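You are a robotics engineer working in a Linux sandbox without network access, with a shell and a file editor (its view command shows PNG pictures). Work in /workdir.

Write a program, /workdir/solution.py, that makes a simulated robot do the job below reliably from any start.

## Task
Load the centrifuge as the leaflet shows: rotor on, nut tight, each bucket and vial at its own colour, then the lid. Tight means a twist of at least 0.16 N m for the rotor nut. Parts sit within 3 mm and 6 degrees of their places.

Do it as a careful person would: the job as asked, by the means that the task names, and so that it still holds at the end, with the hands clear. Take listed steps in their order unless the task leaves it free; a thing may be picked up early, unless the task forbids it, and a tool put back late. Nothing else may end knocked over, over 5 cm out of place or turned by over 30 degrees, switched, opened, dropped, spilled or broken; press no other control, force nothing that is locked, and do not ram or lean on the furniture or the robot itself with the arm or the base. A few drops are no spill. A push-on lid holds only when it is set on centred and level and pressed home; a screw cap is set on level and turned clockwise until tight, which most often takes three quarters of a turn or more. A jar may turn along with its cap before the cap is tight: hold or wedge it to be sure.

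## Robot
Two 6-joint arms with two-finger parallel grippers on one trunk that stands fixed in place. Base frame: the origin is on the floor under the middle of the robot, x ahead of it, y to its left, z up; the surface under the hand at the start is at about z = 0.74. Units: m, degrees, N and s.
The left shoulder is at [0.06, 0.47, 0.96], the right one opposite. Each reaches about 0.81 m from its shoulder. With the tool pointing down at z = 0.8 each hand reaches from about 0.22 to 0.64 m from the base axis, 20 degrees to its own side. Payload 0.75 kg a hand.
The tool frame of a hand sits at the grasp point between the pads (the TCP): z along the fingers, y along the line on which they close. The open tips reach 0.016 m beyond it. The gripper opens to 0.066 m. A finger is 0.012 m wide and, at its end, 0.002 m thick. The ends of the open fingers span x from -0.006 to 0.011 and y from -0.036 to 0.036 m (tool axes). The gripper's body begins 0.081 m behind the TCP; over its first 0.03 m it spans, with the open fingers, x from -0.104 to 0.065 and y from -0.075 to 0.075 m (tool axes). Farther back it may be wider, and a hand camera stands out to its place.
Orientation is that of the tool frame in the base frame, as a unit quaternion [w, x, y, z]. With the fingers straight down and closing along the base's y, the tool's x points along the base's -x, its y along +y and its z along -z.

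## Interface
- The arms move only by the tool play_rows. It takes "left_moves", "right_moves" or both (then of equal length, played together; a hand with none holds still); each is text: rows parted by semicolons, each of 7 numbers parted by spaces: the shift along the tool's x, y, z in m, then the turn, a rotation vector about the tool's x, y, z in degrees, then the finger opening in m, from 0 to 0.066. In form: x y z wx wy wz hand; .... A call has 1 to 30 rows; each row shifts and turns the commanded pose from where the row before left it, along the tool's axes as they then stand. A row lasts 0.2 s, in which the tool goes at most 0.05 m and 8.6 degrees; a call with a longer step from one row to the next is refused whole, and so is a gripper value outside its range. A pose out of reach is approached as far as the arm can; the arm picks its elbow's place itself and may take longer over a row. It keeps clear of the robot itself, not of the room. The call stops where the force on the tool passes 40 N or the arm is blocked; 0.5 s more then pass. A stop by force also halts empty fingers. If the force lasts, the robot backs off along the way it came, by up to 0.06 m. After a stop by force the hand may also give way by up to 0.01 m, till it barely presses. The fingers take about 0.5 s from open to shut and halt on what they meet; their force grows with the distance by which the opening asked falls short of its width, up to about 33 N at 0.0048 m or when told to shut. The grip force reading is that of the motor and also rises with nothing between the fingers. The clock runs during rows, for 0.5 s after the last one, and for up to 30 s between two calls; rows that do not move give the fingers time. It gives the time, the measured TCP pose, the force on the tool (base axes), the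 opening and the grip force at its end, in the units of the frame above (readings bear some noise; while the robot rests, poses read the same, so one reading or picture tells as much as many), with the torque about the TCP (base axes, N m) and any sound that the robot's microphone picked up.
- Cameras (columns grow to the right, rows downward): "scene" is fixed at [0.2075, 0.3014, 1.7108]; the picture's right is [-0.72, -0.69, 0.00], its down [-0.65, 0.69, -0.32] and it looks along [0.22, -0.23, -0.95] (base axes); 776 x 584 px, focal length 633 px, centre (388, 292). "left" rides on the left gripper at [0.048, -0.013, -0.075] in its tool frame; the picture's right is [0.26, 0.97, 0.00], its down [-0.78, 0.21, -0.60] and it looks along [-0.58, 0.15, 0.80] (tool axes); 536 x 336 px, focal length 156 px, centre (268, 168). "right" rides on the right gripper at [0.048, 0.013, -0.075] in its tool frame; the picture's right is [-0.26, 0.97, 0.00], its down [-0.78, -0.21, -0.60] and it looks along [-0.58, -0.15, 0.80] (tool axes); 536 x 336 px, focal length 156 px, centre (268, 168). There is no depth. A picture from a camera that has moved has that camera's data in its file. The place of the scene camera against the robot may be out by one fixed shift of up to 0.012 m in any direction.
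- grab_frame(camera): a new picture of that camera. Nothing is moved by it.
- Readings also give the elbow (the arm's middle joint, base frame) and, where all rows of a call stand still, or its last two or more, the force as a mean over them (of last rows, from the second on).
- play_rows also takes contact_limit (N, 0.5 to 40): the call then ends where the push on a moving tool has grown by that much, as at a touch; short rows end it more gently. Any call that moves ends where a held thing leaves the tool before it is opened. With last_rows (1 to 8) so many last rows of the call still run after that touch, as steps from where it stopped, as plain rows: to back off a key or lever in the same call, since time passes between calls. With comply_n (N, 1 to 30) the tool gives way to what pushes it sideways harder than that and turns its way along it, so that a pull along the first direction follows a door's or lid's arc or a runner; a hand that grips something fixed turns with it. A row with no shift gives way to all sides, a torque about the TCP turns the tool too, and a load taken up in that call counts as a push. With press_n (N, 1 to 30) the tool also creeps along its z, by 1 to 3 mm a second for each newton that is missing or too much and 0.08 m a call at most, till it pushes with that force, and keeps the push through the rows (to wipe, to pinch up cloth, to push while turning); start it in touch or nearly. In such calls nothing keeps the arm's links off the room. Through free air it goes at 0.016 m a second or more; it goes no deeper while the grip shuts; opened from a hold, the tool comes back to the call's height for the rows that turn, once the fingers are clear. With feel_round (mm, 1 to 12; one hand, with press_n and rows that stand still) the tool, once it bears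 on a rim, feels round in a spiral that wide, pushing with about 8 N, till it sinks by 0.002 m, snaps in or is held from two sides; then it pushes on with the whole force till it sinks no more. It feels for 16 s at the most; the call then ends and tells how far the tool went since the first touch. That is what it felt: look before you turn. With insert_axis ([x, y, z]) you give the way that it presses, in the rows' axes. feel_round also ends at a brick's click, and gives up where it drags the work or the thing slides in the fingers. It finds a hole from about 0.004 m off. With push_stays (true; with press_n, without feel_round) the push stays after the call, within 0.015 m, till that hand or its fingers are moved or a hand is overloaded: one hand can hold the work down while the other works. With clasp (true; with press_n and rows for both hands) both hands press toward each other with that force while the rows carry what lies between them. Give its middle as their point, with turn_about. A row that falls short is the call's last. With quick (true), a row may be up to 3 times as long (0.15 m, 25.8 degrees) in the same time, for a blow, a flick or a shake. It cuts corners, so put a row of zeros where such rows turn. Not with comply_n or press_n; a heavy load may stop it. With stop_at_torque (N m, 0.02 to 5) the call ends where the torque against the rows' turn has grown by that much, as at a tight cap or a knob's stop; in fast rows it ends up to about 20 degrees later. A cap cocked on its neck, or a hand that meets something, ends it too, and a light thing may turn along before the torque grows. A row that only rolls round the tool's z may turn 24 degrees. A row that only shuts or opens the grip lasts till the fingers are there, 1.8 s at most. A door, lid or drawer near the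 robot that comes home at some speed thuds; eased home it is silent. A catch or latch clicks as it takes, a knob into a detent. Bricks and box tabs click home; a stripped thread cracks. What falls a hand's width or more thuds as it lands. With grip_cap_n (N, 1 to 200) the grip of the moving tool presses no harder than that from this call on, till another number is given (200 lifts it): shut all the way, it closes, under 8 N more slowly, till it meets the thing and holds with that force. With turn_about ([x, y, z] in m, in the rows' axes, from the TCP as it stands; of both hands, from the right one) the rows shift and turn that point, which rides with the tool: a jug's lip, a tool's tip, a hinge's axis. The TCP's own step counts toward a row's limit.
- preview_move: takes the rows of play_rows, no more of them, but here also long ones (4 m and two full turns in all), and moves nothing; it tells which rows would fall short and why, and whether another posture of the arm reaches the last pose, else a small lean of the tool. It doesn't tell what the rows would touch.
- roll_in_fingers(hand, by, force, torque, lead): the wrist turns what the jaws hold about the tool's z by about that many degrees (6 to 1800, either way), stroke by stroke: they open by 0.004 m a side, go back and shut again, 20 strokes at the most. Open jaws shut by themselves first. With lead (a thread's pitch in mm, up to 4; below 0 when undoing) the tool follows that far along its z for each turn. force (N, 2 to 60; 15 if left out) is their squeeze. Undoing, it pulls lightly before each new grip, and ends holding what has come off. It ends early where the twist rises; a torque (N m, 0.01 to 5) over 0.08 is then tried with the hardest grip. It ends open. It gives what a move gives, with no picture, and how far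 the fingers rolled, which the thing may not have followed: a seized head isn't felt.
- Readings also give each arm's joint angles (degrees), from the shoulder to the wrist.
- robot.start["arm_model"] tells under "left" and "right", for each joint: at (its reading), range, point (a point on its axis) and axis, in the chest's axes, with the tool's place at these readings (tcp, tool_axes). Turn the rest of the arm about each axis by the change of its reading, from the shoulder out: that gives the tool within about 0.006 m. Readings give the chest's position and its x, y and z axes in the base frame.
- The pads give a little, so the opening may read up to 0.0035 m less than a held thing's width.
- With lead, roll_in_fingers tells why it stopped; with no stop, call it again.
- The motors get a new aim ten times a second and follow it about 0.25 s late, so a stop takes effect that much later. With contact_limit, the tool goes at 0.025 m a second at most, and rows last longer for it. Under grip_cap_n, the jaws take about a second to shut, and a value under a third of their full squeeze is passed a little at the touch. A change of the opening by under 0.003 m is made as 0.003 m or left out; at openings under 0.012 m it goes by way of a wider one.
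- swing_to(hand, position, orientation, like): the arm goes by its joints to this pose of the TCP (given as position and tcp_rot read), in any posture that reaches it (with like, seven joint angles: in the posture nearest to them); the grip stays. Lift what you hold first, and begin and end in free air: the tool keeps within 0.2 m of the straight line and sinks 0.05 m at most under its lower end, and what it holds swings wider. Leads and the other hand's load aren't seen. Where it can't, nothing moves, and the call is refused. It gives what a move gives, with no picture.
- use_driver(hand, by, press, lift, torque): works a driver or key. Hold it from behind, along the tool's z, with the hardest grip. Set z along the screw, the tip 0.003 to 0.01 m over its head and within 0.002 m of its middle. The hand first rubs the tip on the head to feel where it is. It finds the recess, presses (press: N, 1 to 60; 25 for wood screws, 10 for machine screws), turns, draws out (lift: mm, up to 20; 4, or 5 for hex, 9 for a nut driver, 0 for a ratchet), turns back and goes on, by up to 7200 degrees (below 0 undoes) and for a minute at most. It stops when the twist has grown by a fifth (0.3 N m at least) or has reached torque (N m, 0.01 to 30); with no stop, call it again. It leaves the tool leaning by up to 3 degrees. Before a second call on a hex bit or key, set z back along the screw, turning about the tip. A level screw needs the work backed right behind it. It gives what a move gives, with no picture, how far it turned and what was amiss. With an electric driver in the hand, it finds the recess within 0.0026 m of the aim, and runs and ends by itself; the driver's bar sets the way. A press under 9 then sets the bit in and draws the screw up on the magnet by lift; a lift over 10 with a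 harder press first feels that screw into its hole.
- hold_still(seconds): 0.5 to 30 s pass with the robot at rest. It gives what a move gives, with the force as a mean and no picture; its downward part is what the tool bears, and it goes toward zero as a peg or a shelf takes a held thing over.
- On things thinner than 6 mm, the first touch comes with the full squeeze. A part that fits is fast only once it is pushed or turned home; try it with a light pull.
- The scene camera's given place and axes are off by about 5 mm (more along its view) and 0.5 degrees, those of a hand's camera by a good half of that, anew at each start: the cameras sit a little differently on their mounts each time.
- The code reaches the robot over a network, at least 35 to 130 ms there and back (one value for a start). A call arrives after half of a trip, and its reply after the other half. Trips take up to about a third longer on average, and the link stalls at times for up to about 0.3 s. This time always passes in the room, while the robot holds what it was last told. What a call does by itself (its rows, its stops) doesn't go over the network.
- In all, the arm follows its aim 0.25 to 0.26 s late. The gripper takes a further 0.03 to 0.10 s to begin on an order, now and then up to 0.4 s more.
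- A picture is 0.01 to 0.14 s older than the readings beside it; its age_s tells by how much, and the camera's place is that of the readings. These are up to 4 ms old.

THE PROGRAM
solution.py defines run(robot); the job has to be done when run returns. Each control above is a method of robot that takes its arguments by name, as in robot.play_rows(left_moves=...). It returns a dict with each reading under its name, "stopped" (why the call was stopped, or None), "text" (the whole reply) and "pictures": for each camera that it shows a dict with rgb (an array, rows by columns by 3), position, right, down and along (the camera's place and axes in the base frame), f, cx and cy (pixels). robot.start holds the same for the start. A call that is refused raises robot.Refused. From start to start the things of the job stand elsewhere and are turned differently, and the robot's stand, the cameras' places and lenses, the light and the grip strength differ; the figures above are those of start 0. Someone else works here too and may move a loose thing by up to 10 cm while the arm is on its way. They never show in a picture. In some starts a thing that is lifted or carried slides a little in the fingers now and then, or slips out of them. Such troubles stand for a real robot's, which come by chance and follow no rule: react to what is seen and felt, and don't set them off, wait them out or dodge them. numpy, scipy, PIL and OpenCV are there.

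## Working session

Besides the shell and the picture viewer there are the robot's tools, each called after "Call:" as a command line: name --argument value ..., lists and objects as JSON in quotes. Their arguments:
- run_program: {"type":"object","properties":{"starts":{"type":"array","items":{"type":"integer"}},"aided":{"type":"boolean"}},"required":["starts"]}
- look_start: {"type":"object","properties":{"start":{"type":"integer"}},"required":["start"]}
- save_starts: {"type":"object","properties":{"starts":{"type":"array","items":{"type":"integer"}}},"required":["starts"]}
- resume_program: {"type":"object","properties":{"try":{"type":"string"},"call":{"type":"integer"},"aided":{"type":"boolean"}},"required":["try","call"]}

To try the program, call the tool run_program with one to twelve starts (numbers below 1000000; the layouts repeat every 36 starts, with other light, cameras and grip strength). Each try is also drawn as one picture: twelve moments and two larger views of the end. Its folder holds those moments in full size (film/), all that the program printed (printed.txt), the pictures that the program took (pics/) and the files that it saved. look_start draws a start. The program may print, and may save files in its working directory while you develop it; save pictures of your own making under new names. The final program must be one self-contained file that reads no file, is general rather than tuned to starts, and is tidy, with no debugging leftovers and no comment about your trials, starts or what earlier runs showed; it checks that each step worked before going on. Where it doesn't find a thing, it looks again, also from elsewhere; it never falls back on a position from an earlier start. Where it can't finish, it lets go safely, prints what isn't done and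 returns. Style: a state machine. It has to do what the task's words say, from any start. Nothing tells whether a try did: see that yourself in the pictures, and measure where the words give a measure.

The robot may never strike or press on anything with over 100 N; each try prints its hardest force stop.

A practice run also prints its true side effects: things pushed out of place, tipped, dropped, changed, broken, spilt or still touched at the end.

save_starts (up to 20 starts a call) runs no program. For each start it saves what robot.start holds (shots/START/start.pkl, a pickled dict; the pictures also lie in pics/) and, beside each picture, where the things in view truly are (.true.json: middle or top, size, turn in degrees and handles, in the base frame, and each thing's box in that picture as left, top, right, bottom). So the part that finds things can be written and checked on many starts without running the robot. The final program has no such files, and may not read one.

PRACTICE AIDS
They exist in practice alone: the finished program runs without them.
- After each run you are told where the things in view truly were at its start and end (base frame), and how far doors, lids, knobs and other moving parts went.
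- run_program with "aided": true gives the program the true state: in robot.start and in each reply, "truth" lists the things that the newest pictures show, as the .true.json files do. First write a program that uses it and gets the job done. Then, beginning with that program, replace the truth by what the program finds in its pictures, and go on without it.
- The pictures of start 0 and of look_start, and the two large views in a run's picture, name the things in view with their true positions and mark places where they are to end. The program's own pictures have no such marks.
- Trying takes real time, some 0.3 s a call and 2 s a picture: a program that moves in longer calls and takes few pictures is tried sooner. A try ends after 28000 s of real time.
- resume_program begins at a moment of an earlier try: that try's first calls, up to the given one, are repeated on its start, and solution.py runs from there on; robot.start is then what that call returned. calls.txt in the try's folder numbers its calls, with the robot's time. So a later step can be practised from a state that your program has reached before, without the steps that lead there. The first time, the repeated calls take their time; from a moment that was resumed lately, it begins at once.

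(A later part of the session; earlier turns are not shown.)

```bash
cd /workdir && cat src/30_kit.py src/40_parts.py
```

```text
# ---------------------------------------------------------------- the kit

BOARD_ABOVE_FLOOR = 0.75
TABLE = -0.01
BOARD = Box((-.16, .16), (-.3, .3), (TABLE, 0))
SPINDLE = (.035, 0.0)
SEAT, STUD_TOP, LEDGE, RIM = .093, .128, .107, .1116
BUCKET_RACK = Box((-.1085, -.0122), (-.2431, -.1429), (0, .0187))
VIAL_RACK = Box((-.1264, -.048), (.1338, .2142), (0, .0267))
RACK_HOLES = {"bucket": (BUCKET_RACK, .0115, list(itertools.product((-.03, -.09), (-.16, -.225)))),
              "vial": (VIAL_RACK, .0087, list(itertools.product((-.0625, -.1125), (.148, .2))))}


class Kit(Body):
    """The board with the centrifuge and the two racks."""
    faint, sample_pixels = 5.0, 4.0
    solids = (BOARD, BUCKET_RACK, VIAL_RACK, Box((-.09, .135), (-.1, .1), (0, .055)),
              Tube(.0915, .05, LEDGE, .0797, SPINDLE), Tube(.0942, LEDGE, RIM, .0875, SPINDLE),
              Tube(.0133, .05, SEAT, at=SPINDLE), Tube(.006, SEAT, STUD_TOP, at=SPINDLE))

    def __init__(self):
        super().__init__(pose())
        rows = [circle(.0942, RIM, DARK, SPINDLE), circle(.0875, LEDGE + .001, LIGHT, SPINDLE),
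                circle(.0797, .0574, DARK, SPINDLE), circle(.0133, SEAT, LIGHT, SPINDLE)]
        for rack, radius, holes in RACK_HOLES.values():
            rows.append(rectangle(*np.c_[rack.low, rack.high][:2], rack.high[2], LIGHT))
            rows += [circle(radius, rack.high[2], DARK, at) for at in holes]
        self.rows = np.vstack(rows)
        self.border = rectangle(*np.c_[BOARD.low, BOARD.high][:2], 0, GREEN, .005)

    def edges(self, eye):
        border = self.border.copy()
        border[((eye - border[:, PLACE]) * border[:, INSIDE]).sum(1) < 0, 2] = TABLE
        rows = np.vstack([self.rows, border])
        return rows[~hidden(self.solids, eye, rows[:, PLACE] + .003 * unit(eye - rows[:, PLACE]))]


def find_kit(view, kit):
    """The pose of the robot's base in the kit's frame, from the scene camera, or None."""
    cell, cells = .005, 320
    r, g, b = np.moveaxis(view.rgb, 2, 0)
    green = np.float32((g > 1.14 * r + 2) & (g > .98 * b) & (b > .72 * g) & (g > 30))
    steps = (np.arange(cells) - (cells - 1) / 2) * cell
    grid = np.stack([*np.meshgrid(steps, steps), np.zeros((cells, cells))], -1)
    width, length = np.rint((BOARD.high - BOARD.low)[:2] / cell).astype(int)
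    view.T, best = view.given, (0, None)
    for angle in np.arange(-30, 31, 1.5) * DEG:
        frame = pose((.5, 0, BOARD_ABOVE_FLOOR), rz(angle))
        flat = cv2.remap(green, np.float32(view.project(outer(frame, grid))), None, cv2.INTER_LINEAR)
        within, around = (cv2.boxFilter(flat, -1, (width + k, length + k), normalize=False) for k in (0, 6))
        score = 2 * within - around
        at = np.unravel_index(np.argmax(score), score.shape)
        if score[at] > best[0]:
            best = score[at], frame @ pose(grid[at] - [cell / 2, cell / 2, 0])
    if best[0] < .15 * width * length:
        return None
    view.T = inverse(best[1]) @ view.given
    spread = lever(np.eye(3), view.eye) * [.01, .01, .012, .012, .012, .02]
    cov = np.vstack([spread, np.c_[np.zeros((3, 3)), np.diag([.012, .012, .02])]])
    fit = align(view, [kit], cov @ cov.T)
    if fit.hits[0] < .35 * fit.samples[0]:
        return None
    board = view.given @ inverse(view.T)
    return inverse(pose((*board[:2, 3], BOARD_ABOVE_FLOOR), rz(heading(board))))


# ---------------------------------------------------------------- the loose parts

COLOURS = {"red": RED, "blue": BLUE}


class Part(Body):
    """A part that is round about its z axis, with its origin in the middle of its foot.

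    It is gripped on the last of its solids, at grip_height.
    """
    faint, sample_pixels = 5.0, 2.0
    kind, grip_height, turns = "", 0.0, None

    def __init__(self, T=None, colour=None):
        super().__init__(T)
        self.colour, self.placed = colour, False

    def __str__(self):
        return f"{self.colour} {self.kind}" if self.colour else self.kind

    @property
    def height(self):
        return self.solids[-1].top

    @property
    def width(self):
        return 2 * self.solids[-1].radius

    @property
    def radius(self):
        return max(tube.radius for tube in self.solids)

    @property
    def middle(self):
        return outer(self.T, EZ * self.height / 2)

    def silhouette(self, eye, tubes, channel):
        groups = []
        for tube in tubes:
            rows = outline(tube, eye, channel)
            others = [Tube(t.radius, t.bottom, t.top) for t in tubes if t is not tube]
            groups.append(rows[~hidden(others, eye, rows[:, PLACE], np.inf)])
        return np.vstack(groups)

    def unhidden(self, eye, rows):
        return rows[~hidden(self.solids, eye, rows[:, PLACE])]


class Rotor(Part):
    """Its blue holes lie along x and its red ones along y."""
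    kind, grip_height, turns = "rotor", .0195, (0, np.pi)
    solids = (Tube(.059, 0, .008), Tube(.016, .008, .024))
    holes = (("blue", (.04, 0)), ("blue", (-.04, 0)), ("red", (0, .04)), ("red", (0, -.04)))

    def edges(self, eye):
        rows = [circle(.059, .008, LIGHT)]
        for colour, at in self.holes:
            rows += [circle(.0176, .0085, COLOURS[colour], at), circle(.0125, .0085, COLOURS[colour], at, False)]
        return self.unhidden(eye, np.vstack(rows))


class Nut(Part):
    kind, grip_height = "rotor nut", .0115
    solids = (Tube(.0085, 0, .005), Tube(.0126, .005, .016))

    def edges(self, eye):
        rows = [self.silhouette(eye, self.solids[1:], GOLD)]
        if eye[2] > self.height:
            rim = circle(.0124, self.height, LIGHT)
            rows += [rim[((eye - rim[:, PLACE]) * rim[:, INSIDE]).sum(1) < 0], circle(.0028, self.height, DARK)]
        return np.vstack(rows)


class Bucket(Part):
    kind, grip_height = "bucket", .043
    solids = (Tube(.0107, .002, .0355), Tube(.0145, .0355, .0465))

    def edges(self, eye):
        rows = [self.silhouette(eye, self.solids, COLOURS[self.colour])]
        return np.vstack(rows + [circle(.0086, self.height, DARK)] * int(eye[2] > self.height))


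class Vial(Part):
    kind, grip_height = "vial", .054
    solids = (Tube(.0078, 0, .046), Tube(.009, .046, .06))

    def edges(self, eye):
        return self.silhouette(eye, self.solids[1:], COLOURS[self.colour])


class Lid(Part):
    kind, grip_height = "lid", .049
    solids = (Tube(.086, 0, .035), Tube(.01, .035, .057))

    def hides(self, eye, X):
        return self.solids[-1].hides(inner(self.T, eye), inner(self.T, X), 1.0)

    def edges(self, eye):
        return self.silhouette(eye, self.solids[1:], DARK)
```

```bash
cd /workdir && cat src/50_arm.py src/60_plan.py src/70_cell.py
```

```text
# ---------------------------------------------------------------- the arms

UPPER_ARM, FOREARM, HAND = np.hypot(.06, .3), .3, .2
ELBOW_OFFSET = np.arctan2(.06, .3)
JOINT_RANGE = np.array([(-170, 170), (-100, 68), (14, 172), (-168, 168), (8, 122), (-168, 168)]) * DEG
WIDEST = .066
PAD = np.array([.0027, 0, .0095])

# Sections of a finger: z, lowest and highest x, nearest and farthest y from its gripping face.
FINGER = np.array([(.0155, -.0021, .0074, 0, .0027), (-.03, -.0185, .017, .0045, .0216),
                   (-.038, -.0213, .0265, .0053, .028), (-.048, -.025, .0305, .0063, .028),
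                   (-.06, -.025, .025, .0063, .028), (-.08, -.017, .023, .0063, .04)])
GRIPPER_BOXES = (((-.016, .023), (-.076, .076), (-.103, -.08)), ((.045, .067), (-.024, .024), (-.094, -.069)),
                 ((-.106, -.052), (-.025, .025), (-.14, -.1)), ((-.032, .03), (-.035, .035), (-.21, -.11)))


def finger_points(sections, opening, side):
    return np.array([(x, side * (y + opening / 2), z) for z, x0, x1, y0, y1 in sections
                     for x, y in itertools.product((x0, (x0 + x1) / 2, x1), (y0, y1))])


def gripper_points(opening):
    """Points on the gripper in the tool's frame, and the gap that each should keep from things."""
    levels = np.array([.0155, .008, 0, -.009, -.019, -.03, -.038, -.048, -.06, -.07])
    sections = np.transpose([np.interp(-levels, -FINGER[:, 0], column) for column in FINGER.T])
    groups = [finger_points(sections, opening, side) for side in (-1, 1)]
    for box in GRIPPER_BOXES:
        groups.append(list(itertools.product(*(np.linspace(a, b, int((b - a) / .03) + 2) for a, b in box))))
    points = np.vstack(groups)
    return points, np.interp(-points[:, 2], (-.0155, .03, .09), (0, .003, .007))


class Fingers(Body):
    faint, sample_pixels = 6.0, 2.0

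    def __init__(self, T, opening):
        super().__init__(T)
        self.opening = opening
        self.solids = [Hull(finger_points(sections, opening, side), .0008)
                       for side in (-1, 1) for sections in (FINGER[:2], FINGER[1:])]
        self.solids.append(Box((-.03, .023), (-.076, .076), (-.103, -.06)))

    def edges(self, eye):
        front, back, heel = (.0074, 0, .0155), (-.0021, 0, .0155), (-.02, .0049, -.0345)
        rows = []
        for a, b in ((front, back), (back, heel), ((.0074, .0027, .0155), (.0126, .0131, -.0095))):
            for side in (-1, 1):
                ends = (np.array([a, b, (0, .003, 0)]) + [0, self.opening / 2, 0]) * [1, side, 1]
                rows.append(line(*ends[:2], unit(ends[2] - ends[:2].mean(0)), DARK, .001))
        return np.vstack(rows)


def forward(q):
    """The tool's pose and the elbow's place, from the shoulder."""
    fore = rz(q[0]) @ ry(q[1] + q[2])
    elbow = (rz(q[0]) @ ry(q[1] + ELBOW_OFFSET))[:, 2] * UPPER_ARM
    R = fore @ rz(q[3]) @ ry(q[4]) @ rz(q[5])
    return pose(elbow + fore[:, 2] * FOREARM + R[:, 2] * HAND, R), elbow


def backward(T):
    """Joint angles for one or many tool poses from the shoulder, and how far out the wrist is."""
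    R = T[..., :3, :3]
    wrist = T[..., :3, 3] - R[..., 2] * HAND
    d = norm(wrist)
    turn, lean = np.arctan2(wrist[..., 1], wrist[..., 0]), np.arctan2(norm(wrist[..., :2]), wrist[..., 2])
    a = np.arccos(np.clip((UPPER_ARM ** 2 + d * d - FOREARM ** 2) / (2 * UPPER_ARM * d), -1, 1))
    b = np.arccos(np.clip((FOREARM ** 2 + d * d - UPPER_ARM ** 2) / (2 * FOREARM * d), -1, 1))
    c, s, cf, sf = np.cos(turn), np.sin(turn), np.cos(lean + b), np.sin(lean + b)
    M = np.stack([np.stack(axis, -1) for axis in ((c * cf, s * cf, -sf), (-s, c, 0 * c), (c * sf, s * sf, cf))], -2) @ R
    return np.stack([turn, lean - a - ELBOW_OFFSET, a + b + ELBOW_OFFSET, np.arctan2(M[..., 1, 2], M[..., 0, 2]),
                     np.arccos(np.clip(M[..., 2, 2], -1, 1)), np.arctan2(M[..., 2, 1], -M[..., 2, 0])], -1), d


def quaternion_matrix(q):
    q = unit(np.array(q, float))
    return rot(unit(q[1:]) * 2 * np.arctan2(norm(q[1:]), q[0]))


def matrix_quaternion(R):
    v = rotvec(R)
    return [np.cos(norm(v) / 2), *(unit(v) * np.sin(norm(v) / 2))]


class Setback(Exception):
    """A step did not work as it should have."""


class Arm:
    """One arm: its commands, its readings, and a running estimate of how they differ from the truth."""
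    OFFSETS, SAG, BASE, DRIFT = slice(0, 6), slice(6, 9), slice(9, 15), slice(15, 21)
    DRIFT_COV = variances([.002] * 3, [.5 * DEG] * 3)
    # For each joint: its finest step, the scatter of its stops, and how fast its bias changes on the way.
    FINE = np.array([.03, .1, .12, .1, .08, .15]) * DEG
    SCATTER = np.array([.04, .2, .3, .22, .25, .2]) * DEG
    WANDER = np.array([.12, 1, 1, .9, .8, .6]) * DEG

    def __init__(self, robot, side):
        self.robot, self.side = robot, side
        self.sign = 1 if side == "left" else -1
        self.shoulder = pose(np.add(robot.start["chest position"], (.06, .47 * self.sign, 0)))
        self.mount = pose((.048, -.013 * self.sign, -.075), rz(-14.84 * DEG * self.sign) @ ry(-36.62 * DEG) @ rz(90 * DEG))
        self.base = pose()
        self.errors = np.zeros(21)
        self.cov = variances(np.array([.7, 1, 1.5, 2, 2, 3]) * DEG, [2 * DEG] * 3, [.009] * 3, [.5 * DEG] * 3, [0] * 6)
        self.cov[self.DRIFT, self.DRIFT] = self.DRIFT_COV
        self.friction = np.c_[np.zeros(6), np.ones(6)]
        self.friction_cov = np.array([variances(3 * scatter, .35) for scatter in self.SCATTER])
        self.q = None
        self.read(robot.start)
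        self.start_afresh()
        self.grip = WIDEST

    # Readings and the true pose

    def read(self, reply):
        side = self.side
        self.reading = pose(reply[side + "_position"], quaternion_matrix(reply[side + "_tcp_rot"]))
        self.opening = reply[side + "_opening"]
        self.force, self.torque = np.array(reply[side + "_ft_force"]), np.array(reply[side + "_ft_torque"])
        q = np.array(reply[side + "_joint angles"])[[0, 1, 3, 4, 5, 6]] * DEG
        q *= np.where([1, 0, 0, 1, 0, 1], -self.sign, 1)
        # The joint readings are coarser than the tool's position: refine them by it.
        T = forward(q)[0]
        J = np.transpose([gap(T, forward(q + 1e-6 * e)[0])[:3] / 1e-6 for e in np.eye(6)])
        q += np.linalg.lstsq(J, inner(self.shoulder, self.reading[:3, 3]) - T[:3, 3], rcond=.05)[0]
        if self.q is not None:
            keep = np.ones(21)
            keep[self.DRIFT] = np.exp(-norm((q - self.q) * [1, 1, .6, .5, .5, .4]) / 1.5 - .003)
            self.errors *= keep
            self.cov *= np.outer(keep, keep)
            self.cov[self.DRIFT, self.DRIFT] += (1 - keep[-1] ** 2) * self.DRIFT_COV
        self.q = q

    def bend(self, q, errors):
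        """True joint angles less their readings."""
        T, elbow = forward(q)
        out = rz(q[0])[:, 0]
        wrist = T[:3, 3] - T[:3, 2] * HAND
        hand = wrist + .5 * HAND * T[:3, 2]
        loads = np.array([hand @ out - .5, (hand - elbow) @ out - .3, (hand - wrist) @ out * np.cos(q[3])])
        bend = errors[self.OFFSETS].copy()
        bend[[1, 2, 4]] += errors[self.SAG] * loads / .5
        return bend

    def root(self, errors):
        return nudged(self.base @ self.shoulder, errors[self.BASE])

    def tool_at(self, q, errors):
        return nudged(self.root(errors) @ forward(q + self.bend(q, errors))[0], errors[self.DRIFT])

    @property
    def tool(self):
        """The best estimate of the tool's true pose."""
        return self.tool_at(self.q, self.errors)

    def postures(self, T):
        """True joint angles and the wrist's distance from the shoulder, for one or many tool poses."""
        return backward(inverse(self.root(self.errors)) @ T)

    def joints_for(self, T):
        """What the joints read when the tool is truly at T."""
        true = self.postures(nudged(T, -self.errors[self.DRIFT]))[0]
        return true - self.bend(true - self.bend(true, self.errors), self.errors)

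    # Seeing

    def picture(self, bodies):
        view = View(self.robot.grab_frame(camera=self.side)["pictures"][self.side])
        view.T = self.tool @ self.mount
        view.blockers = [Fingers(self.tool, self.opening), *bodies]
        return view

    def calibrate_mount(self):
        """Find how the camera sits on the gripper, from the fingers in its picture."""
        view = self.picture([])
        view.T, view.blockers = self.mount, []
        fit = align(view, [Fingers(pose(), self.opening)], variances([.003] * 3, [.003] * 3))
        if fit.hits[0] > .5 * fit.samples[0]:
            self.mount = view.T
            return True
        return False

    def camera_uncertainty(self):
        camera = self.tool @ self.mount
        H = np.transpose([gap(camera, self.tool_at(self.q, self.errors + 1e-6 * e) @ self.mount) / 1e-6 for e in np.eye(21)])
        return H, H @ self.cov @ H.T + variances([.0003] * 3, [.1 * DEG] * 3)

    def learn(self, view, fit):
        """Take in where a picture was found to be taken from."""
        H, prior = self.camera_uncertainty()
        gain = self.cov @ H.T @ np.linalg.inv(prior)
        self.errors += gain @ fit.step[:6]
        self.cov -= gain @ (prior - fit.cov[:6, :6]) @ gain.T
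        self.errors[self.DRIFT] += gap(self.tool, view.T @ inverse(self.mount)) * .7

    # Moving

    def friction_terms(self, q):
        """How each joint's reading less its aim depends on its bias and on its slack."""
        widths = np.array([.14, .25 + 1.1 * norm(forward(q)[0][:2, 3]), .45, .12, .15, .1]) * DEG
        return np.c_[np.ones(6), -self.lead * widths]

    def play(self, aims, grip=None, **options):
        """Command a run of joint aims, one a row or more if they lie far apart."""
        self.grip = self.grip if grip is None else grip
        rows = []
        for aim in aims:
            target = forward(aim)[0]
            step = gap(self.command, target)
            start, n = self.command, int(max(norm(step[:3]) / .045, norm(step[3:]) / (8 * DEG))) + 1
            for k in range(1, n + 1):
                before, self.command = self.command, nudged(start, step * k / n)
                row = inverse(before) @ self.command
                rows.append(" ".join(f"{x:.6f}" for x in (*row[:3, 3], *rotvec(row[:3, :3]) / DEG, self.grip)))
        for first in range(0, len(rows), 30):
            reply = self.robot.play_rows(**{self.side + "_moves": "; ".join(rows[first:first + 30])}, **options)
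            self.read(reply)
            if reply["stopped"]:
                self.start_afresh()
                raise Setback(f"the {self.side} arm was stopped: {reply['stopped']}")

    def start_afresh(self):
        """After a stop or a swing the command is the measured pose."""
        self.command, self.lead = inverse(self.shoulder) @ self.reading, np.zeros(6)
        self.friction_cov[:, 0, 0] += self.SCATTER ** 2

    def follow(self, path, grip=None, free=True):
        """Bring the joint readings along a path, leading each joint by its slack in the way it has to go."""
        before, aims, way = self.q, [], abs(path[-1] - self.q).max()
        for q in path:
            self.lead = np.clip(self.lead + (q - before) / self.FINE, -1, 1)
            terms = self.friction_terms(q)
            aims.append(q - (terms * self.friction).sum(1))
            aims[-1][2] = max(aims[-1][2], ELBOW_OFFSET + 9 * DEG)
            before = q
        self.play(aims, grip)
        self.friction_cov[:, 0, 0] += (self.WANDER * (min(way, .6) + .08)) ** 2
        if free:
            spread = np.einsum("jab,jb->ja", self.friction_cov, terms)
            gain = spread / ((spread * terms).sum(1) + (self.SCATTER * (1 + 2 * min(way, .5))) ** 2)[:, None]
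            self.friction += gain * (self.q - aims[-1] - (terms * self.friction).sum(1))[:, None]
            self.friction[:, 1] = np.clip(self.friction[:, 1], .2, 2.2)
            self.friction_cov -= gain[:, :, None] * spread[:, None]

    def move(self, *poses, pace=.01, grip=None, free=True):
        """Go straight through true tool poses; free says that the tool ends touching nothing."""
        path, start = [], self.tool
        for end in poses:
            step = gap(start, end)
            n = int(max(norm(step[:3]) / pace, norm(step[3:]) / (5 * DEG))) + 1
            path += [self.joints_for(nudged(start, step * k / n)) for k in (*range(1, n + 1), n)]
            start = end
        self.follow(path, grip, free)

    def sweep(self, *poses, grip=None):
        """Go through true tool poses by the joints."""
        path, start = [], self.q
        for end in map(self.joints_for, poses):
            n = int(max(norm(gap(forward(start)[0], forward(end)[0])[:3]) / .03, abs(end - start).max() / (7 * DEG))) + 1
            path += [start + (end - start) * k / n for k in (*range(1, n + 1), n)]
            start = end
        self.follow(path, grip)

    def set_grip(self, opening, **options):
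        self.play([backward(self.command)[0]] * 2, opening, **options)

    def swing(self, T):
        """Go to a pose in the robot's own frame by the robot's own way."""
        self.read(self.robot.swing_to(hand=self.side, position=list(T[:3, 3]), orientation=matrix_quaternion(T[:3, :3])))
        self.start_afresh()

    @property
    def rest(self):
        return pose((.3, .46 * self.sign, 1.05), ry(np.pi))


# ---------------------------------------------------------------- planning

LEANS = np.arange(-60, 66, 7.5) * DEG
HEADINGS = np.arange(36) * 10 * DEG
HOVER = .035
SURROUNDINGS = (Box((-.3, .9), (-1, 1), (-.1, TABLE)), Box((-.05, .6), (-.7, -.315), (-.1, .07)),
                Box((.27, .9), (-1, 1), (-.1, .4)))
# The tool's orientations on a part, in that part's frame, for every lean and heading.
HOLDS = np.array([[rz(h) @ ry(np.pi - lean) for h in HEADINGS] for lean in LEANS])

Grasp = namedtuple("Grasp", "arm hold opening target")


def holds_on(part):
    T = np.tile(np.eye(4), (*HOLDS.shape[:2], 1, 1))
    T[..., :3, :3], T[..., :3, 3] = HOLDS, EZ * part.grip_height - HOLDS @ PAD
    return T


def room(X, bodies):
    """Distance of points from the bodies and the surroundings."""
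    out = np.min([solid.distance(X) for solid in SURROUNDINGS], 0)
    for body in bodies:
        near = np.ones(out.shape, bool) if isinstance(body, Kit) else norm(X - body.middle) < body.radius + .06
        out[near] = np.minimum(out[near], body.distance(X[near]))
    return out


def strain(arm, T):
    """How awkward tool poses are for an arm: infinite where it cannot take them or rise from them."""
    q, stretch = arm.postures(T)
    raised = T.copy()
    raised[..., 2, 3] += HOVER
    cost = (np.maximum(stretch - .55, 0) / .025) ** 2 + (np.maximum(25 * DEG - q[..., 4], 0) / (12 * DEG)) ** 2
    cost += (q[..., 3] / 1.2) ** 2 + (q[..., 5] / 2) ** 2 + (np.maximum(.3 - stretch, 0) / .04) ** 2
    within = ((q > JOINT_RANGE[:, 0]) & (q < JOINT_RANGE[:, 1])).all(-1)
    return np.where(within & (stretch < .596) & (arm.postures(raised)[1] < .601), cost, np.inf)


def hold_costs(arms, part, T, bodies, plays):
    """For a part at T, the cost of every hold with every arm, and the opening that goes with it."""
    tools = T @ holds_on(part)
    strains = np.array([strain(arm, tools) for arm in arms])
    usable = np.isfinite(strains).any(0) & (tools[..., 2, 2] < -.3)
    costs, openings = np.full(usable.shape, np.inf), np.zeros(usable.shape)
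    for play in plays:
        todo = usable & (costs > 1.5)
        points, margins = gripper_points(part.width + 2 * play)
        X = points @ np.swapaxes(tools[todo][:, :3, :3], 1, 2) + tools[todo][:, None, :3, 3]
        space = room(X, bodies)
        if part.radius > part.width:
            space = np.minimum(space, part.solids[0].distance(inner(T, X)))
        spare = (space - margins).min(1)
        cost = np.where(spare > 0, 3 * np.maximum(1 - spare / .004, 0) ** 2 + 2 * (1 - play / plays[0]), np.inf)
        openings[todo] = np.where(cost < costs[todo], part.width + 2 * play, openings[todo])
        costs[todo] = np.minimum(cost, costs[todo])
    leaning = (np.where(LEANS < 0, LEANS * 1.5, LEANS - 10 * DEG) / (35 * DEG)) ** 2
    return strains + costs + leaning[:, None], openings


# ---------------------------------------------------------------- the work cell

def surface_points(part):
    return np.vstack([circle(tube.radius, z, 0)[::4, PLACE] for tube in part.solids for z in (tube.bottom, tube.top)])


class Cell:
    """The arms, the kit and the parts as they are known, with the moves that all steps share."""

    def __init__(self, robot):
        self.robot, self.kit, self.parts = robot, Kit(), []
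        self.arms = [Arm(robot, side) for side in ("left", "right")]
        self.held, self.in_hand, self.active = None, None, None

    def bodies(self, *but):
        return [self.kit] + [part for part in self.parts if part not in but]

    def landmarks(self):
        return [self.kit] + [part for part in self.parts if part.placed and part.kind == "rotor"]

    def look(self, arm, part=None, cov=None):
        """Take a picture with a hand, place it on the kit, and refine the pose of one part in it."""
        if self.held:
            self.held.T = arm.tool @ self.in_hand
        view = arm.picture(self.bodies())
        before, start = part and part.T, view.T
        fit = align(view, [body for body in self.landmarks() if body is not part], arm.camera_uncertainty()[1], part, cov)
        if fit.hits[0] >= max(25, .3 * fit.samples[0]):
            arm.learn(view, fit)
        else:
            view.T = start
        view.blockers[0].T = view.T @ inverse(arm.mount)
        return view, fit

    def look_in_hand(self, arm, view, slide=.001, swing=2 * DEG):
        """Measure how the held part sits in the fingers."""
        part, tool = self.held, view.T @ inverse(arm.mount)
        part.T = tool @ self.in_hand
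        R, pad = tool[:3, :3], outer(tool, PAD)
        twist = lambda axis: np.r_[np.cross(axis, part.T[:3, 3] - pad), axis]
        spread = np.array([np.r_[R[:, 0], 0, 0, 0] * slide, np.r_[R[:, 2], 0, 0, 0] * slide, np.r_[R[:, 1], 0, 0, 0] * .0005,
                           twist(R[:, 1]) * swing, twist(np.cross(R[:, 1], part.T[:3, 2])) * .7 * DEG,
                           twist(part.T[:3, 2]) * (2 * DEG if part.turns else 0)])
        fit = align(view, loose=part, loose_cov=spread.T @ spread)
        self.in_hand = inverse(tool) @ part.T
        return fit

    def clearance(self, arm, tools):
        points = gripper_points(arm.grip if not self.held else arm.opening)[0]
        if self.held:
            points = np.vstack([points, outer(self.in_hand, surface_points(self.held))])
        return room(np.array([outer(T, points) for T in tools]), self.bodies(self.held)).min(1)

    def raised(self, arm, T, level):
        """T lifted to a level, and drawn toward the shoulder as far as the arm's reach demands."""
        T = shifted(T, EZ * max(level - T[2, 3], 0))
        wrist = T[:3, 3] - T[:3, 2] * HAND - arm.root(arm.errors)[:3, 3]
        excess = norm(wrist[:2]) - np.sqrt(.595 ** 2 - wrist[2] ** 2)
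        return shifted(T, -unit(wrist * [1, 1, 0]) * max(excess, 0))

    def travel(self, arm, goal, grip=None):
        """Go to a pose through free air, no higher than it takes to keep clear of things."""
        root, best = arm.root(arm.errors), None
        for level in np.arange(.03, .31, .03):
            stops = [arm.tool, self.raised(arm, arm.tool, level), self.raised(arm, goal, level), goal]
            qs = arm.postures(np.array(stops))[0]
            spare = []
            for k, (a, b) in enumerate(zip(qs, qs[1:])):
                gaps = self.clearance(arm, [root @ forward(a + t * (b - a))[0] for t in np.linspace(0, 1, 25 if k == 1 else 7)])
                spare.append(gaps.min() - min(.028, (gaps[0] - .002, .028, gaps[-1] - .002)[k]))
            if best is None or min(spare) > best[0] + .002:
                best = min(spare), stops
            if min(spare) >= 0:
                break
        stops = best[1]
        vias = [T for T, before in zip(stops[1:3], stops) if min(norm(gap(before, T)), norm(gap(T, goal))) > .006]
        arm.sweep(*vias, goal, grip=grip)
```

```bash
cd /workdir && cat exp/harness.py exp/e1.py exp/e3.py exp/e4.py exp/e5.py exp/e7.py; cat tools/dv.py tools/dims.py tools/mont.py build.py
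```

```text
import pickle
np.set_printoptions(precision=2, suppress=True, linewidth=200)
class Rec:
    def __init__(s, robot):
        s._r, s.log, s.start, s.Refused = robot, [], robot.start, robot.Refused
        s.f = open('log.pkl', 'wb'); pickle.dump(('start', {}, robot.start), s.f); s.n = 0; s.last = robot.start
    def __getattr__(s, name):
        def call(**k):
            r = getattr(s._r, name)(**k); s.n += 1
            if 'time' in r: s.last = r
            pickle.dump((name, k, r, s.n), s.f); s.f.flush(); return r
        return call
def overlay(v,bodies,k=2,box=None,gamma=.8):
    im=cv2.resize((255*np.clip(v.rgb/255,0,1)**gamma).astype(np.uint8),None,fx=k,fy=k,interpolation=cv2.INTER_CUBIC)
    for i,b in enumerate(bodies):
        for u in (v.project(v.edges_of(b)[:,:3])+.5)*k-.5:
            if abs(u).max()<1e4: cv2.circle(im,(int(u[0]*16),int(u[1]*16)),8,[(255,255,0),(0,255,255),(255,0,255)][min(i,2)],-1,cv2.LINE_AA,4)
    return im
VIEWS=open('views.pkl','wb')
def dbg(rec,v,bodies,tag=''):
    pickle.dump(dict(n=rec.n,tag=tag,T=v.T,bodies=[(type(b).__name__,getattr(b,'colour',None),b.T,getattr(b,'opening',None)) for b in bodies],
       blockers=[(type(b).__name__,getattr(b,'colour',None),b.T,getattr(b,'opening',None)) for b in v.blockers]),VIEWS); VIEWS.flush()
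KINDS={'rotor':Rotor,'nut':Nut,'bucket':Bucket,'vial':Vial,'lid':Lid}
def true_parts(things):
    b=[t for t in things if 'white centri' in t['name']][0]; R=rz((b['yaw']+90)*DEG)
    K=pose(np.r_[b['centre'][:2],.75]-R@[.0225,0,0],R); out=[]
    for t in things:
        n=t['name'].split()
        if n[-1] in KINDS and 'size' in t:
            p=KINDS[n[-1]](None,n[0] if n[0] in COLOURS else None); p.info=t
            c=inner(K,np.array(t['centre'])); R=rz((t['yaw']+90)*DEG-heading(K)) if n[-1]=='rotor' else np.eye(3)
            p.T=pose(c-R[:,2]*p.height/2,R); out.append(p)
    return out
def setup(robot):
    rec=Rec(robot); c=Cell(rec)
    for a in c.arms: a.swing(a.rest)
    r=rec.grab_frame(camera='scene'); v=View(r['pictures']['scene']); base=find_kit(v,c.kit)
    tr=r['truth']; tr=tr['things'] if isinstance(tr,dict) else tr
    c.parts=true_parts(tr)
    for a in c.arms:
        a.base=base; m=a.mount; print(a.side,'mount',a.calibrate_mount(),gap(m,a.mount)*1000)
    return rec,c
import io,base64,zlib
def ck(rec,obj):
    class P(pickle.Pickler):
        def persistent_id(s,o):
            if o is rec: return 'robot'
            if isinstance(o,type) and o.__module__==Kit.__module__: return 'cls:'+o.__name__
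    with open('ck_%d.pkl'%rec.n,'wb') as f: P(f).dump((rec.n,obj))
    print('CHECKPOINT',rec.n)
def unck(robot):
    rec=Rec(robot)
    class U(pickle.Unpickler):
        def persistent_load(s,i): return rec if i=='robot' else globals()[i[4:]]
    rec.n,obj=U(io.BytesIO(zlib.decompress(base64.b64decode(CK)))).load(); rec.n0=rec.n
    return rec,obj
def st(rec,a,tag,T=None):
    e=gap(T,a.tool) if T is not None else np.zeros(6)
    print('%3d %-9s err'%(rec.n,tag),(e[:3]*1000).round(1),(e[3:]/DEG).round(1),'tr',(a.friction[:,0]/DEG).round(1),a.friction[:3,1].round(1),'F',a.force,'op',a.opening)
def look(rec,c,a,part=None,cov=None,tag=''):
    t0=a.tool; p0=part.T if part else None
    v,f=c.look(a,part,cov); e=gap(t0,a.tool)
    s='%3d  look %d/%d d'%(rec.n,f.hits[0],f.samples[0])+str((e[:3]*1000).round(1))+str((e[3:]/DEG).round(1))+' sd'+str((np.sqrt(np.diag(f.cov))[:3]*1000).round(1))
    if part: s+=' part %d/%d '%(f.hits[1],f.samples[1])+str((gap(p0,part.T)[:3]*1000).round(1))+' %.1f'%(gap(p0,part.T)[5]/DEG)
    if c.held and c.held is not part:
        h0=c.in_hand; f=c.look_in_hand(a,v); e=gap(h0,c.in_hand); s+=' held %d/%d '%(f.hits[1],f.samples[1])+str((e[:3]*1000).round(1))+str((e[3:]/DEG).round(1))
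    print(s); dbg(rec,v,c.landmarks()+[p for p in (part,c.held) if p],tag)
def best(c,p,G,arms,up=0):
    O=c.bodies(p); A,op=hold_costs(arms,p,p.T,O,(.007,.003)); B,_=hold_costs(arms,p,shifted(G,EZ*up),O,(.003,)); H=holds_on(p)
    if p.turns:
        B2=np.roll(B,18,2); C=A+np.minimum(B,B2); i=np.unravel_index(np.argmin(C),C.shape); tgt=G if B[i]<=B2[i] else G@pose(R=rz(np.pi))
    else:
        C=A+B.min(2)[...,None]; i=np.unravel_index(np.argmin(C),C.shape); k=np.argmin(B[i[:2]]); tgt=G@pose(R=rz(HEADINGS[k]-HEADINGS[i[2]]))
    assert np.isfinite(C[i])
    print('##',p,arms[i[0]].side,'lean',LEANS[i[1]]/DEG,'cost',C[i].round(1))
    return Grasp(arms[i[0]],H[i[1:]],op[i[1:]],tgt)
def pick(rec,c,p,g):
    a=g.arm
    if c.active not in(None,a): c.travel(c.active,c.active.base@c.active.rest)
    c.active=a
    cov=lambda s:variances([s,s,.0003],[.002,.002,.05 if p.turns else 0])
    c.travel(a,shifted(p.T@g.hold,EZ*.05),grip=g.opening+.01); look(rec,c,a,p,cov(.004))
    T=shifted(p.T@g.hold,EZ*.022); a.move(T,grip=g.opening); st(rec,a,'above',T); look(rec,c,a,p,cov(.002))
    T=p.T@g.hold; a.move(T,pace=.006); st(rec,a,'down',T); look(rec,c,a,p,cov(.001))
    T=p.T@g.hold
    if norm(gap(T,a.tool)[:3])>.001: a.move(T,pace=.006); st(rec,a,'down2',T)
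    a.set_grip(0); st(rec,a,'shut',T); look(rec,c,a,p,cov(.002))
    c.held,c.in_hand=p,inverse(a.tool)@p.T; print('    hold err',gap(inverse(g.hold),c.in_hand)*1000)
    T=shifted(a.tool,EZ*.045); a.move(T,pace=.006); st(rec,a,'lift',T); look(rec,c,a,tag='held')
def place(rec,c,p,g,entry,rest=0.,off=(0,0,0),tries=4,deep=.008):
    a=g.arm; at=lambda h:shifted(g.target,EZ*h+off)@inverse(c.in_hand)
    c.travel(a,at(entry+.035)); st(rec,a,'hover',at(entry+.035)); look(rec,c,a)
    if hasattr(g.target,'x'): pass
    for t in range(tries):
        for h in(.018,.011,.005):
            T=at(entry+h); a.move(T,pace=.005); st(rec,a,'h%.3f'%h,T)
            if h!=.011: look(rec,c,a)
        T=at(entry-deep); a.move(T,pace=.004,free=False); st(rec,a,'in',T); look(rec,c,a); e=gap(g.target,p.T); print('    part at',e[:3]*1000,tilt(p.T)/DEG)
        if e[2]<entry-deep/2: break
        a.move(at(entry+.025))
    else: return False
    T=at(rest); a.move(T,pace=.004,free=False); st(rec,a,'down',T); look(rec,c,a); print('    part at',gap(g.target,p.T)*1000); return True
def release(rec,c,p,g):
    a=g.arm; a.set_grip(p.width+.008); c.held=None; p.placed=True; p.T=g.target
    T=shifted(a.tool,EZ*.04); a.move(T); st(rec,a,'up',T); look(rec,c,a,p,variances([.002]*3,[.02,.02,.03 if p.turns else 0])); print('    ends at',gap(g.target,p.T)*1000)
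def get(c,k,col=None): return [p for p in c.parts if p.kind==k and p.colour==col and not p.placed][0]
def strokes(rec,c,p,g,caps,pitch=.001):
    a=g.arm; base=pose((*SPINDLE,p.T[2,3]))
    cost=hold_costs([a],p,base,c.bodies(p),(.004,))[0][0]
    ok=cost<8; i=np.argmax(ok.sum(1)-abs(LEANS)*6); print('arc',ok.sum(1),LEANS[i]/DEG)
    mid=np.argmin(cost[i]); lo=hi=0
    while ok[i,(mid+hi+1)%36] and hi<6: hi+=1
    while ok[i,(mid+lo-1)%36] and lo>-6: lo-=1
    H=holds_on(p)[i,mid]; print(lo,hi)
    at=lambda k,dz=0:pose((*SPINDLE,p.T[2,3]+dz),rz(k*10*DEG))@H
    if c.held:
        a.set_grip(.034); c.held=None; a.move(shifted(a.tool,EZ*.02)); a.move(at(lo,.02))
        look(rec,c,a,p,variances([.001,.001,.003],[0,0,0])); print('nut',(p.T[:3,3]-[*SPINDLE,SEAT+.024])*1000)
    for s,cap in enumerate(caps):
        a.move(*[at(k) for k in np.linspace(lo,hi,4)[1:]]); st(rec,a,'back',at(hi))
        look(rec,c,a,p,variances([.0005,.0005,.001],[0,0,0]))
        if norm(gap(at(hi),a.tool)[:3])>.002: a.move(at(hi)); st(rec,a,'fix',at(hi))
        a.set_grip(0,grip_cap_n=cap); t0=a.tool; q0=a.torque
        path=[]
        for k in np.arange(hi,lo-.1,-.5): path.append(a.joints_for(at(k,-(hi-k)/36*pitch)))
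        a.follow(path+path[-1:],free=False); st(rec,a,'turn',at(lo)); q1=a.torque
        ff=rec.last[a.side+'_finger_force']; snd=[(k,v) for k,v in rec.last.items() if not k.startswith(('left','right','chest')) and k not in('text','pictures','truth','time')]
        turned_=gap(t0,a.tool)[5]/DEG
        a.set_grip(.034); look(rec,c,a,p,variances([.0005,.0005,.001],[0,0,0]))
        print('STROKE',s,'turn %.1f'%turned_,'tq',q0,q1,'ff',ff,snd,'nut',(p.T[:3,3]-[*SPINDLE,SEAT+.024])*1000)
        if s%3==2: ck(rec,(c,p,g))
def run(robot):
    if CK: rec,(c,p,g)=unck(robot)
    else:
        rec,c=setup(robot)
        p=get(c,'rotor'); g=best(c,p,pose((*SPINDLE,SEAT)),c.arms); pick(rec,c,p,g); assert place(rec,c,p,g,.019); release(rec,c,p,g); ck(rec,(c,p,g))
        p=get(c,'rotor nut'); g=best(c,p,pose((*SPINDLE,SEAT+.024)),c.arms); pick(rec,c,p,g); place(rec,c,p,g,.011,.002,tries=2); ck(rec,(c,p,g))
    strokes(rec,c,p,g,[8]*9+[12,12,16,16,24,24,200,200,200])
def get(c,k,col=None): return [p for p in c.parts if p.kind==k and p.colour==col and not p.placed]
def stage(rec,c,p,G):
    S=pose((-.125,0,0)); g=None
    good=[a for a in c.arms if np.isfinite(hold_costs([a],p,shifted(G,EZ*.005),c.bodies(p),(.003,))[0]).any()]
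    g=best(c,p,S,c.arms,.001); pick(rec,c,p,g); a=g.arm; at=lambda h:shifted(g.target,EZ*h)@inverse(c.in_hand)
    c.travel(a,at(.03)); look(rec,c,a); a.move(at(.01)); a.move(at(-.001),pace=.004,free=False); st(rec,a,'set',at(0)); release(rec,c,p,g); p.placed=False
def run(robot):
    rec,(c,p,g)=unck(robot); rotor=c.parts[0]
    for a in c.arms:
        if not hasattr(a,'friction'): a.friction=np.c_[a.trail,np.ones(6)]; a.friction_cov=np.array([variances(3*s,.35) for s in a.SCATTER])
    for kind,z,entry,up in (('bucket',.066,.035,.005),('vial',.069,.043,.003)):
      for col,at in Rotor.holes:
        look(rec,c,c.active,rotor,variances([.0003,.0003,.0001],[0,0,.04]))
        G=pose((*outer(rotor.T,[*at,0])[:2],z))
        if any(q.placed and q.kind==kind and norm(q.T[:2,3]-G[:2,3])<.01 for q in c.parts): continue
        for t,p in enumerate(get(c,kind,col)*2):
            if t==len(get(c,kind,col)): stage(rec,c,p,G)
            try: g=best(c,p,G,c.arms,up)
            except AssertionError: print('no plan',p,at); continue
            pick(rec,c,p,g); ok=place(rec,c,p,g,entry,up,tries=4)
            if not ok: print('FAILED'); return
            release(rec,c,p,g); ck(rec,(c,p,g)); break
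def get(c,k,col=None): return [p for p in c.parts if p.kind==k and p.colour==col and not p.placed]
def viewpoint(c,a,X,dist,lean):
    T=np.tile(np.eye(4),(36,1,1)); T[:,:3,:3]=HOLDS[np.argmin(abs(LEANS-lean*DEG))]
    T[:,:3,3]=X-T[:,:3,:3]@(a.mount[:3,3]+a.mount[:3,2]*dist)
    cost=strain(a,T)+np.where(c.clearance(a,T)>.015,0,np.inf); assert np.isfinite(cost).any()
    return T[np.argmin(cost)]
def run(robot):
    rec,c=setup(robot); a=c.arms[0]; c.active=a
    for X in ([-.1,.2,.03],[-.17,.18,.02],get(c,'lid')[0].middle):
        for dist,lean in((.17,-15),(.15,0),(.16,30)):
            try: T=viewpoint(c,a,np.array(X),dist,lean)
            except AssertionError: print('none'); continue
            c.travel(a,T); look(rec,c,a)
    ck(rec,c)
    p=min([p for p in get(c,'vial','red')+get(c,'vial','blue') if not p.info['tilt']],key=lambda p:p.T[0,3]); home=p.T
    g=best(c,p,home,[a],.002); pick(rec,c,p,g)
    c.travel(a,shifted(a.tool,[.1,0,.1])); look(rec,c,a)
    c.travel(a,shifted(g.target,EZ*.02)@inverse(c.in_hand)); look(rec,c,a); a.move(g.target@inverse(c.in_hand),pace=.004,free=False); release(rec,c,p,g); p.placed=False
    ck(rec,c)
    p=get(c,'lid')[0]; g=best(c,p,pose((*SPINDLE,LEDGE)),[a],.002); pick(rec,c,p,g); ck(rec,(c,p,g))
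    place(rec,c,p,g,.006,-.003,tries=1,deep=.004); release(rec,c,p,g)
import sys,pickle,json,time
sys.path.insert(0,'/workdir/tools')
from lib import *
import lib
from mont import mont
from geo import truth,start
np.set_printoptions(precision=2,suppress=True,linewidth=200)
def kit_true(s):
    b=[t for t in truth(s) if 'white centri' in t['name']][0]; R=rz((b['yaw']+90)*DEG)
    return pose(np.r_[b['centre'][:2],.75]-R@[.0225,0,0],R)
def overlay(v,bodies,k=1,box=None,gamma=.8,pts=None):
    im=cv2.resize((255*np.clip(v.rgb/255,0,1)**gamma).astype(np.uint8),None,fx=k,fy=k,interpolation=cv2.INTER_CUBIC)
    P=[v.project(v.edges_of(b)[:,:3]) for b in bodies]+([pts] if pts is not None else [])
    for i,U in enumerate(P):
        for u in (U+.5)*k-.5:
            if abs(u).max()<1e4: cv2.circle(im,(int(u[0]*16),int(u[1]*16)),8 if k<3 else 14,[(255,255,0),(0,255,255),(255,0,255)][min(i,2)],-1,cv2.LINE_AA,4)
    if box is not None:
        x0,y0,x1,y1=[int(b) for b in box]; out=np.zeros(((y1-y0)*k,(x1-x0)*k,3),np.uint8); c=im[max(0,y0*k):max(0,y1*k),max(0,x0*k):max(0,x1*k)]
        out[max(0,-y0*k):max(0,-y0*k)+c.shape[0],max(0,-x0*k):max(0,-x0*k)+c.shape[1]]=c; im=out
    return im
KINDS={'rotor':Rotor,'nut':Nut,'bucket':Bucket,'vial':Vial,'lid':Lid}
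def true_parts(things,K):
    out=[]
    for t in things:
        n=t['name'].split()
        if n[-1] in KINDS and 'size' in t:
            p=KINDS[n[-1]](None,n[0] if n[0] in COLOURS else None); p.info=t
            c=inner(K,np.array(t['centre'])); R=rz((t['yaw']+90)*DEG-heading(K)) if n[-1]=='rotor' else np.eye(3)
            p.T=pose(c-R[:,2]*p.height/2,R); out.append(p)
    return out
class Fake:
    class Refused(Exception): pass
    def __init__(s,st): s.start=st
def load(path):
    out=[]
    with open(path,'rb') as f:
        while True:
            try: out.append(pickle.load(f))
            except Exception: return out
def loadlog(run):
    L=load(f'/workdir/runs/{run}/log.pkl'); return {(e[3] if len(e)>3 else i):e for i,e in enumerate(L)}
def mk(d):
    n,col,T,op=d
    if n=='Kit': return Kit()
    if n=='Fingers': return Fingers(T,op)
    return getattr(lib,n)(T,col)
def getview(L,d):
    v=View(list(L[d['n']][2]['pictures'].values())[0]); v.T=d['T']; v.blockers=[mk(b) for b in d['blockers']]
    bs=[]
    for b in d['bodies']:
        same=[x for x,y in zip(v.blockers,d['blockers']) if y[0]==b[0] and np.allclose(y[2],b[2])]
        bs.append(same[0] if same else mk(b))
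    return v,bs
def show(run,ns,k=2,box=(140,20,400,230),cols=3,marks=True,out='view/a.png',gamma=.8):
    L=loadlog(run); V={d['n']:d for d in load(f'/workdir/runs/{run}/views.pkl')}; ims=[]
    for n in ns:
        if n in V: v,bs=getview(L,V[n])
        else: v,bs=View(list(L[n][2]['pictures'].values())[0]),[]
        ims.append(overlay(v,bs if marks else [],k,box,gamma))
    mont(ims,cols,'/workdir/'+out,ns)
def loadck(run,n):
    class U(pickle.Unpickler):
        def persistent_load(s,i): return None if i=='robot' else getattr(lib,i[4:])
    return U(open(f'/workdir/runs/{run}/ck_{n}.pkl','rb')).load()[1]
from dv import *
from scipy.optimize import least_squares
def offsets(v,body,reach=2.5):
    rows=v.edges_of(body); u,n,gain=v.normals(rows); off,r=v.rises(rows,u,n,reach)
    k=np.argmax(r[:,1:-1],1)+1; b,p,a=(r[np.arange(len(k)),k+d] for d in(-1,0,1))
    e=off[k]+np.clip(.25*(b-a)/np.minimum(b-2*p+a,-1e-6),-.5,.5); ok=(p>6)&(p>=np.maximum(a,b))
    return rows[ok],(u+n*e[:,None])[ok],n[ok],p[ok]
def fitdims(groups,make,x0,rounds=4,free=None):
    """groups: list of (list of views, T0, dof mask); make(x,T)->part. Returns x"""
    x=np.array(x0,float); Ts=[g[1] for g in groups]
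    for it in range(rounds):
        Js,es=[],[]; N=len(x)+6*len(groups)
        for gi,(views,_,sd) in enumerate(groups):
            for v in views:
                p=make(x,Ts[gi]); v.blockers=[b for b in v.blockers if not(isinstance(b,Part) and b.kind==p.kind and norm(b.T[:3,3]-p.T[:3,3])<.015)]
                rows,U,n,w=offsets(v,p,3 if it<2 else 1.5); u,n,gain=v.normals(rows); e=((U-u)*n).sum(1)
                J=np.zeros((len(e),N)); J[:,len(x)+6*gi:len(x)+6*gi+6]=lever(gain,rows[:,:3]-p.T[:3,3])
                for i in range(len(x)):
                    y=x.copy(); y[i]+=1e-5; q=make(y,Ts[gi]); r2=placed(q.T,q.edges(inner(q.T,v.eye)))
                    d=norm(rows[:,None,:3]-r2[None,:,:3])+(rows[:,None,9]!=r2[None,:,9]); j=d.argmin(1); dX=(r2[j,:3]-rows[:,:3])*(d.min(1)<3e-5)[:,None]
                    J[:,i]=(gain*dX).sum(1)/1e-5
                Js.append(J); es.append(e)
        J,e=np.vstack(Js),np.hstack(es); W=np.diag(1/np.r_[[.003]*len(x),np.hstack([g[2] for g in groups])+1e-9]**2)
        cur=np.r_[np.zeros(len(x)),np.hstack([gap(g[1],T) for g,T in zip(groups,Ts)])]; d=np.zeros(N)
        for _ in range(6):
            w=1/(1+((e-J@d)/.5)**2)**2/.5**2; C=np.linalg.inv(W+J.T@(J*w[:,None])); d=C@(J.T@(w*e)-W@cur)
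        x+=d[:len(x)]; Ts=[nudged(T,d[len(x)+6*i:len(x)+6*i+6]) for i,T in enumerate(Ts)]
    print('dims',x*1000,'sd',np.sqrt(np.diag(C))[:len(x)]*1000,'rms',np.median(abs(e-J@d)),len(e)); print([(gap(g[1],T)[:3]*1000).round(1) for g,T in zip(groups,Ts)])
    return x,Ts
def views_of(run,ns):
    L=loadlog(run); V={d['n']:d for d in load(f'/workdir/runs/{run}/views.pkl')}
    return [getview(L,V[n])[0] for n in ns]
if __name__=='__main__':
    K=kit_true(7); at=lambda x,y:pose(inner(K,np.array([x,y,.75])))
    def make(x,T):
        p=Bucket(T,'blue'); p.solids=(Tube(x[5],0,x[6]),Tube(x[0],x[6],x[2]),Tube(x[1],x[2],x[3]))
        p.edges=lambda eye:np.vstack([p.silhouette(eye,p.solids,BLUE),circle(x[4],x[3],DARK)]); return p
    G=[(views_of('012_start7',[273,275,277]),at(.326,-.064),[.001,.001,.0003,0,0,0]),(views_of('014_start7',[298,300,302]),at(.365,-.205),[.001,.001,.0003,0,0,0])]
    V={d['n']:d for r in('012_start7','014_start7') for d in load(f'/workdir/runs/{r}/views.pkl')}
    G+=[(views_of(r,[n]),V[n]['bodies'][-1][2] if n<290 else pose(inner(K,np.array([.365,-.203,.792]))),[.002]*3+[.03]*2+[0]) for r,n in(('012_start7',281),('014_start7',307))]
    x,Ts=fitdims(G,make,[.0108,.0142,.035,.046,.0083,.008,.003])
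    ims=[overlay(v,[make(x,T)],5,(lambda c:(c[0]-45,c[1]-50,c[0]+45,c[1]+50))(v.project(outer(T,EZ*.025)))) for (vs,_,_),T in zip(G,Ts) for v in vs]
    mont(ims,4,'../view/a.png')
import sys, numpy as np
from PIL import Image, ImageDraw
def mont(ims, cols, out, labels=None, scale=1):
    ims=[Image.fromarray(np.ascontiguousarray(i)) if isinstance(i,np.ndarray) else i for i in ims]
    if scale!=1: ims=[i.resize((int(i.width*scale),int(i.height*scale)),Image.BICUBIC) for i in ims]
    w=max(i.width for i in ims);h=max(i.height for i in ims)
    rows=(len(ims)+cols-1)//cols
    M=Image.new('RGB',(w*cols,h*rows))
    for k,i in enumerate(ims):
        i=i.convert('RGB').copy()
        ImageDraw.Draw(i).text((3,3),str(labels[k] if labels else k),fill='yellow')
        M.paste(i,((k%cols)*w,(k//cols)*h))
    M.save(out)
if __name__=='__main__':
    mont([Image.open(f) for f in sys.argv[3:]],int(sys.argv[1]),sys.argv[2],[f.split('/')[-1] for f in sys.argv[3:]])
"""build.py [lib] [--ck runs/X/ck_N.pkl] [extra.py ...] : joins src/*.py into solution.py (with experiments appended) and lib.py"""
import glob,sys,base64,zlib
src=''.join(open(f).read() for f in sorted(glob.glob('/workdir/src/*.py')))
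open('/workdir/tools/lib.py','w').write(src)
a=sys.argv[1:]
if a[:1]==['lib']: sys.exit()
ck=None
if '--ck' in a:
    i=a.index('--ck'); ck=base64.b64encode(zlib.compress(open(a[i+1],'rb').read())).decode(); del a[i:i+2]
if a: src+='\n\nCK=%r\n'%ck
for f in a: src+='\n\n'+open(f).read()
open('/workdir/solution.py','w').write(src)
```

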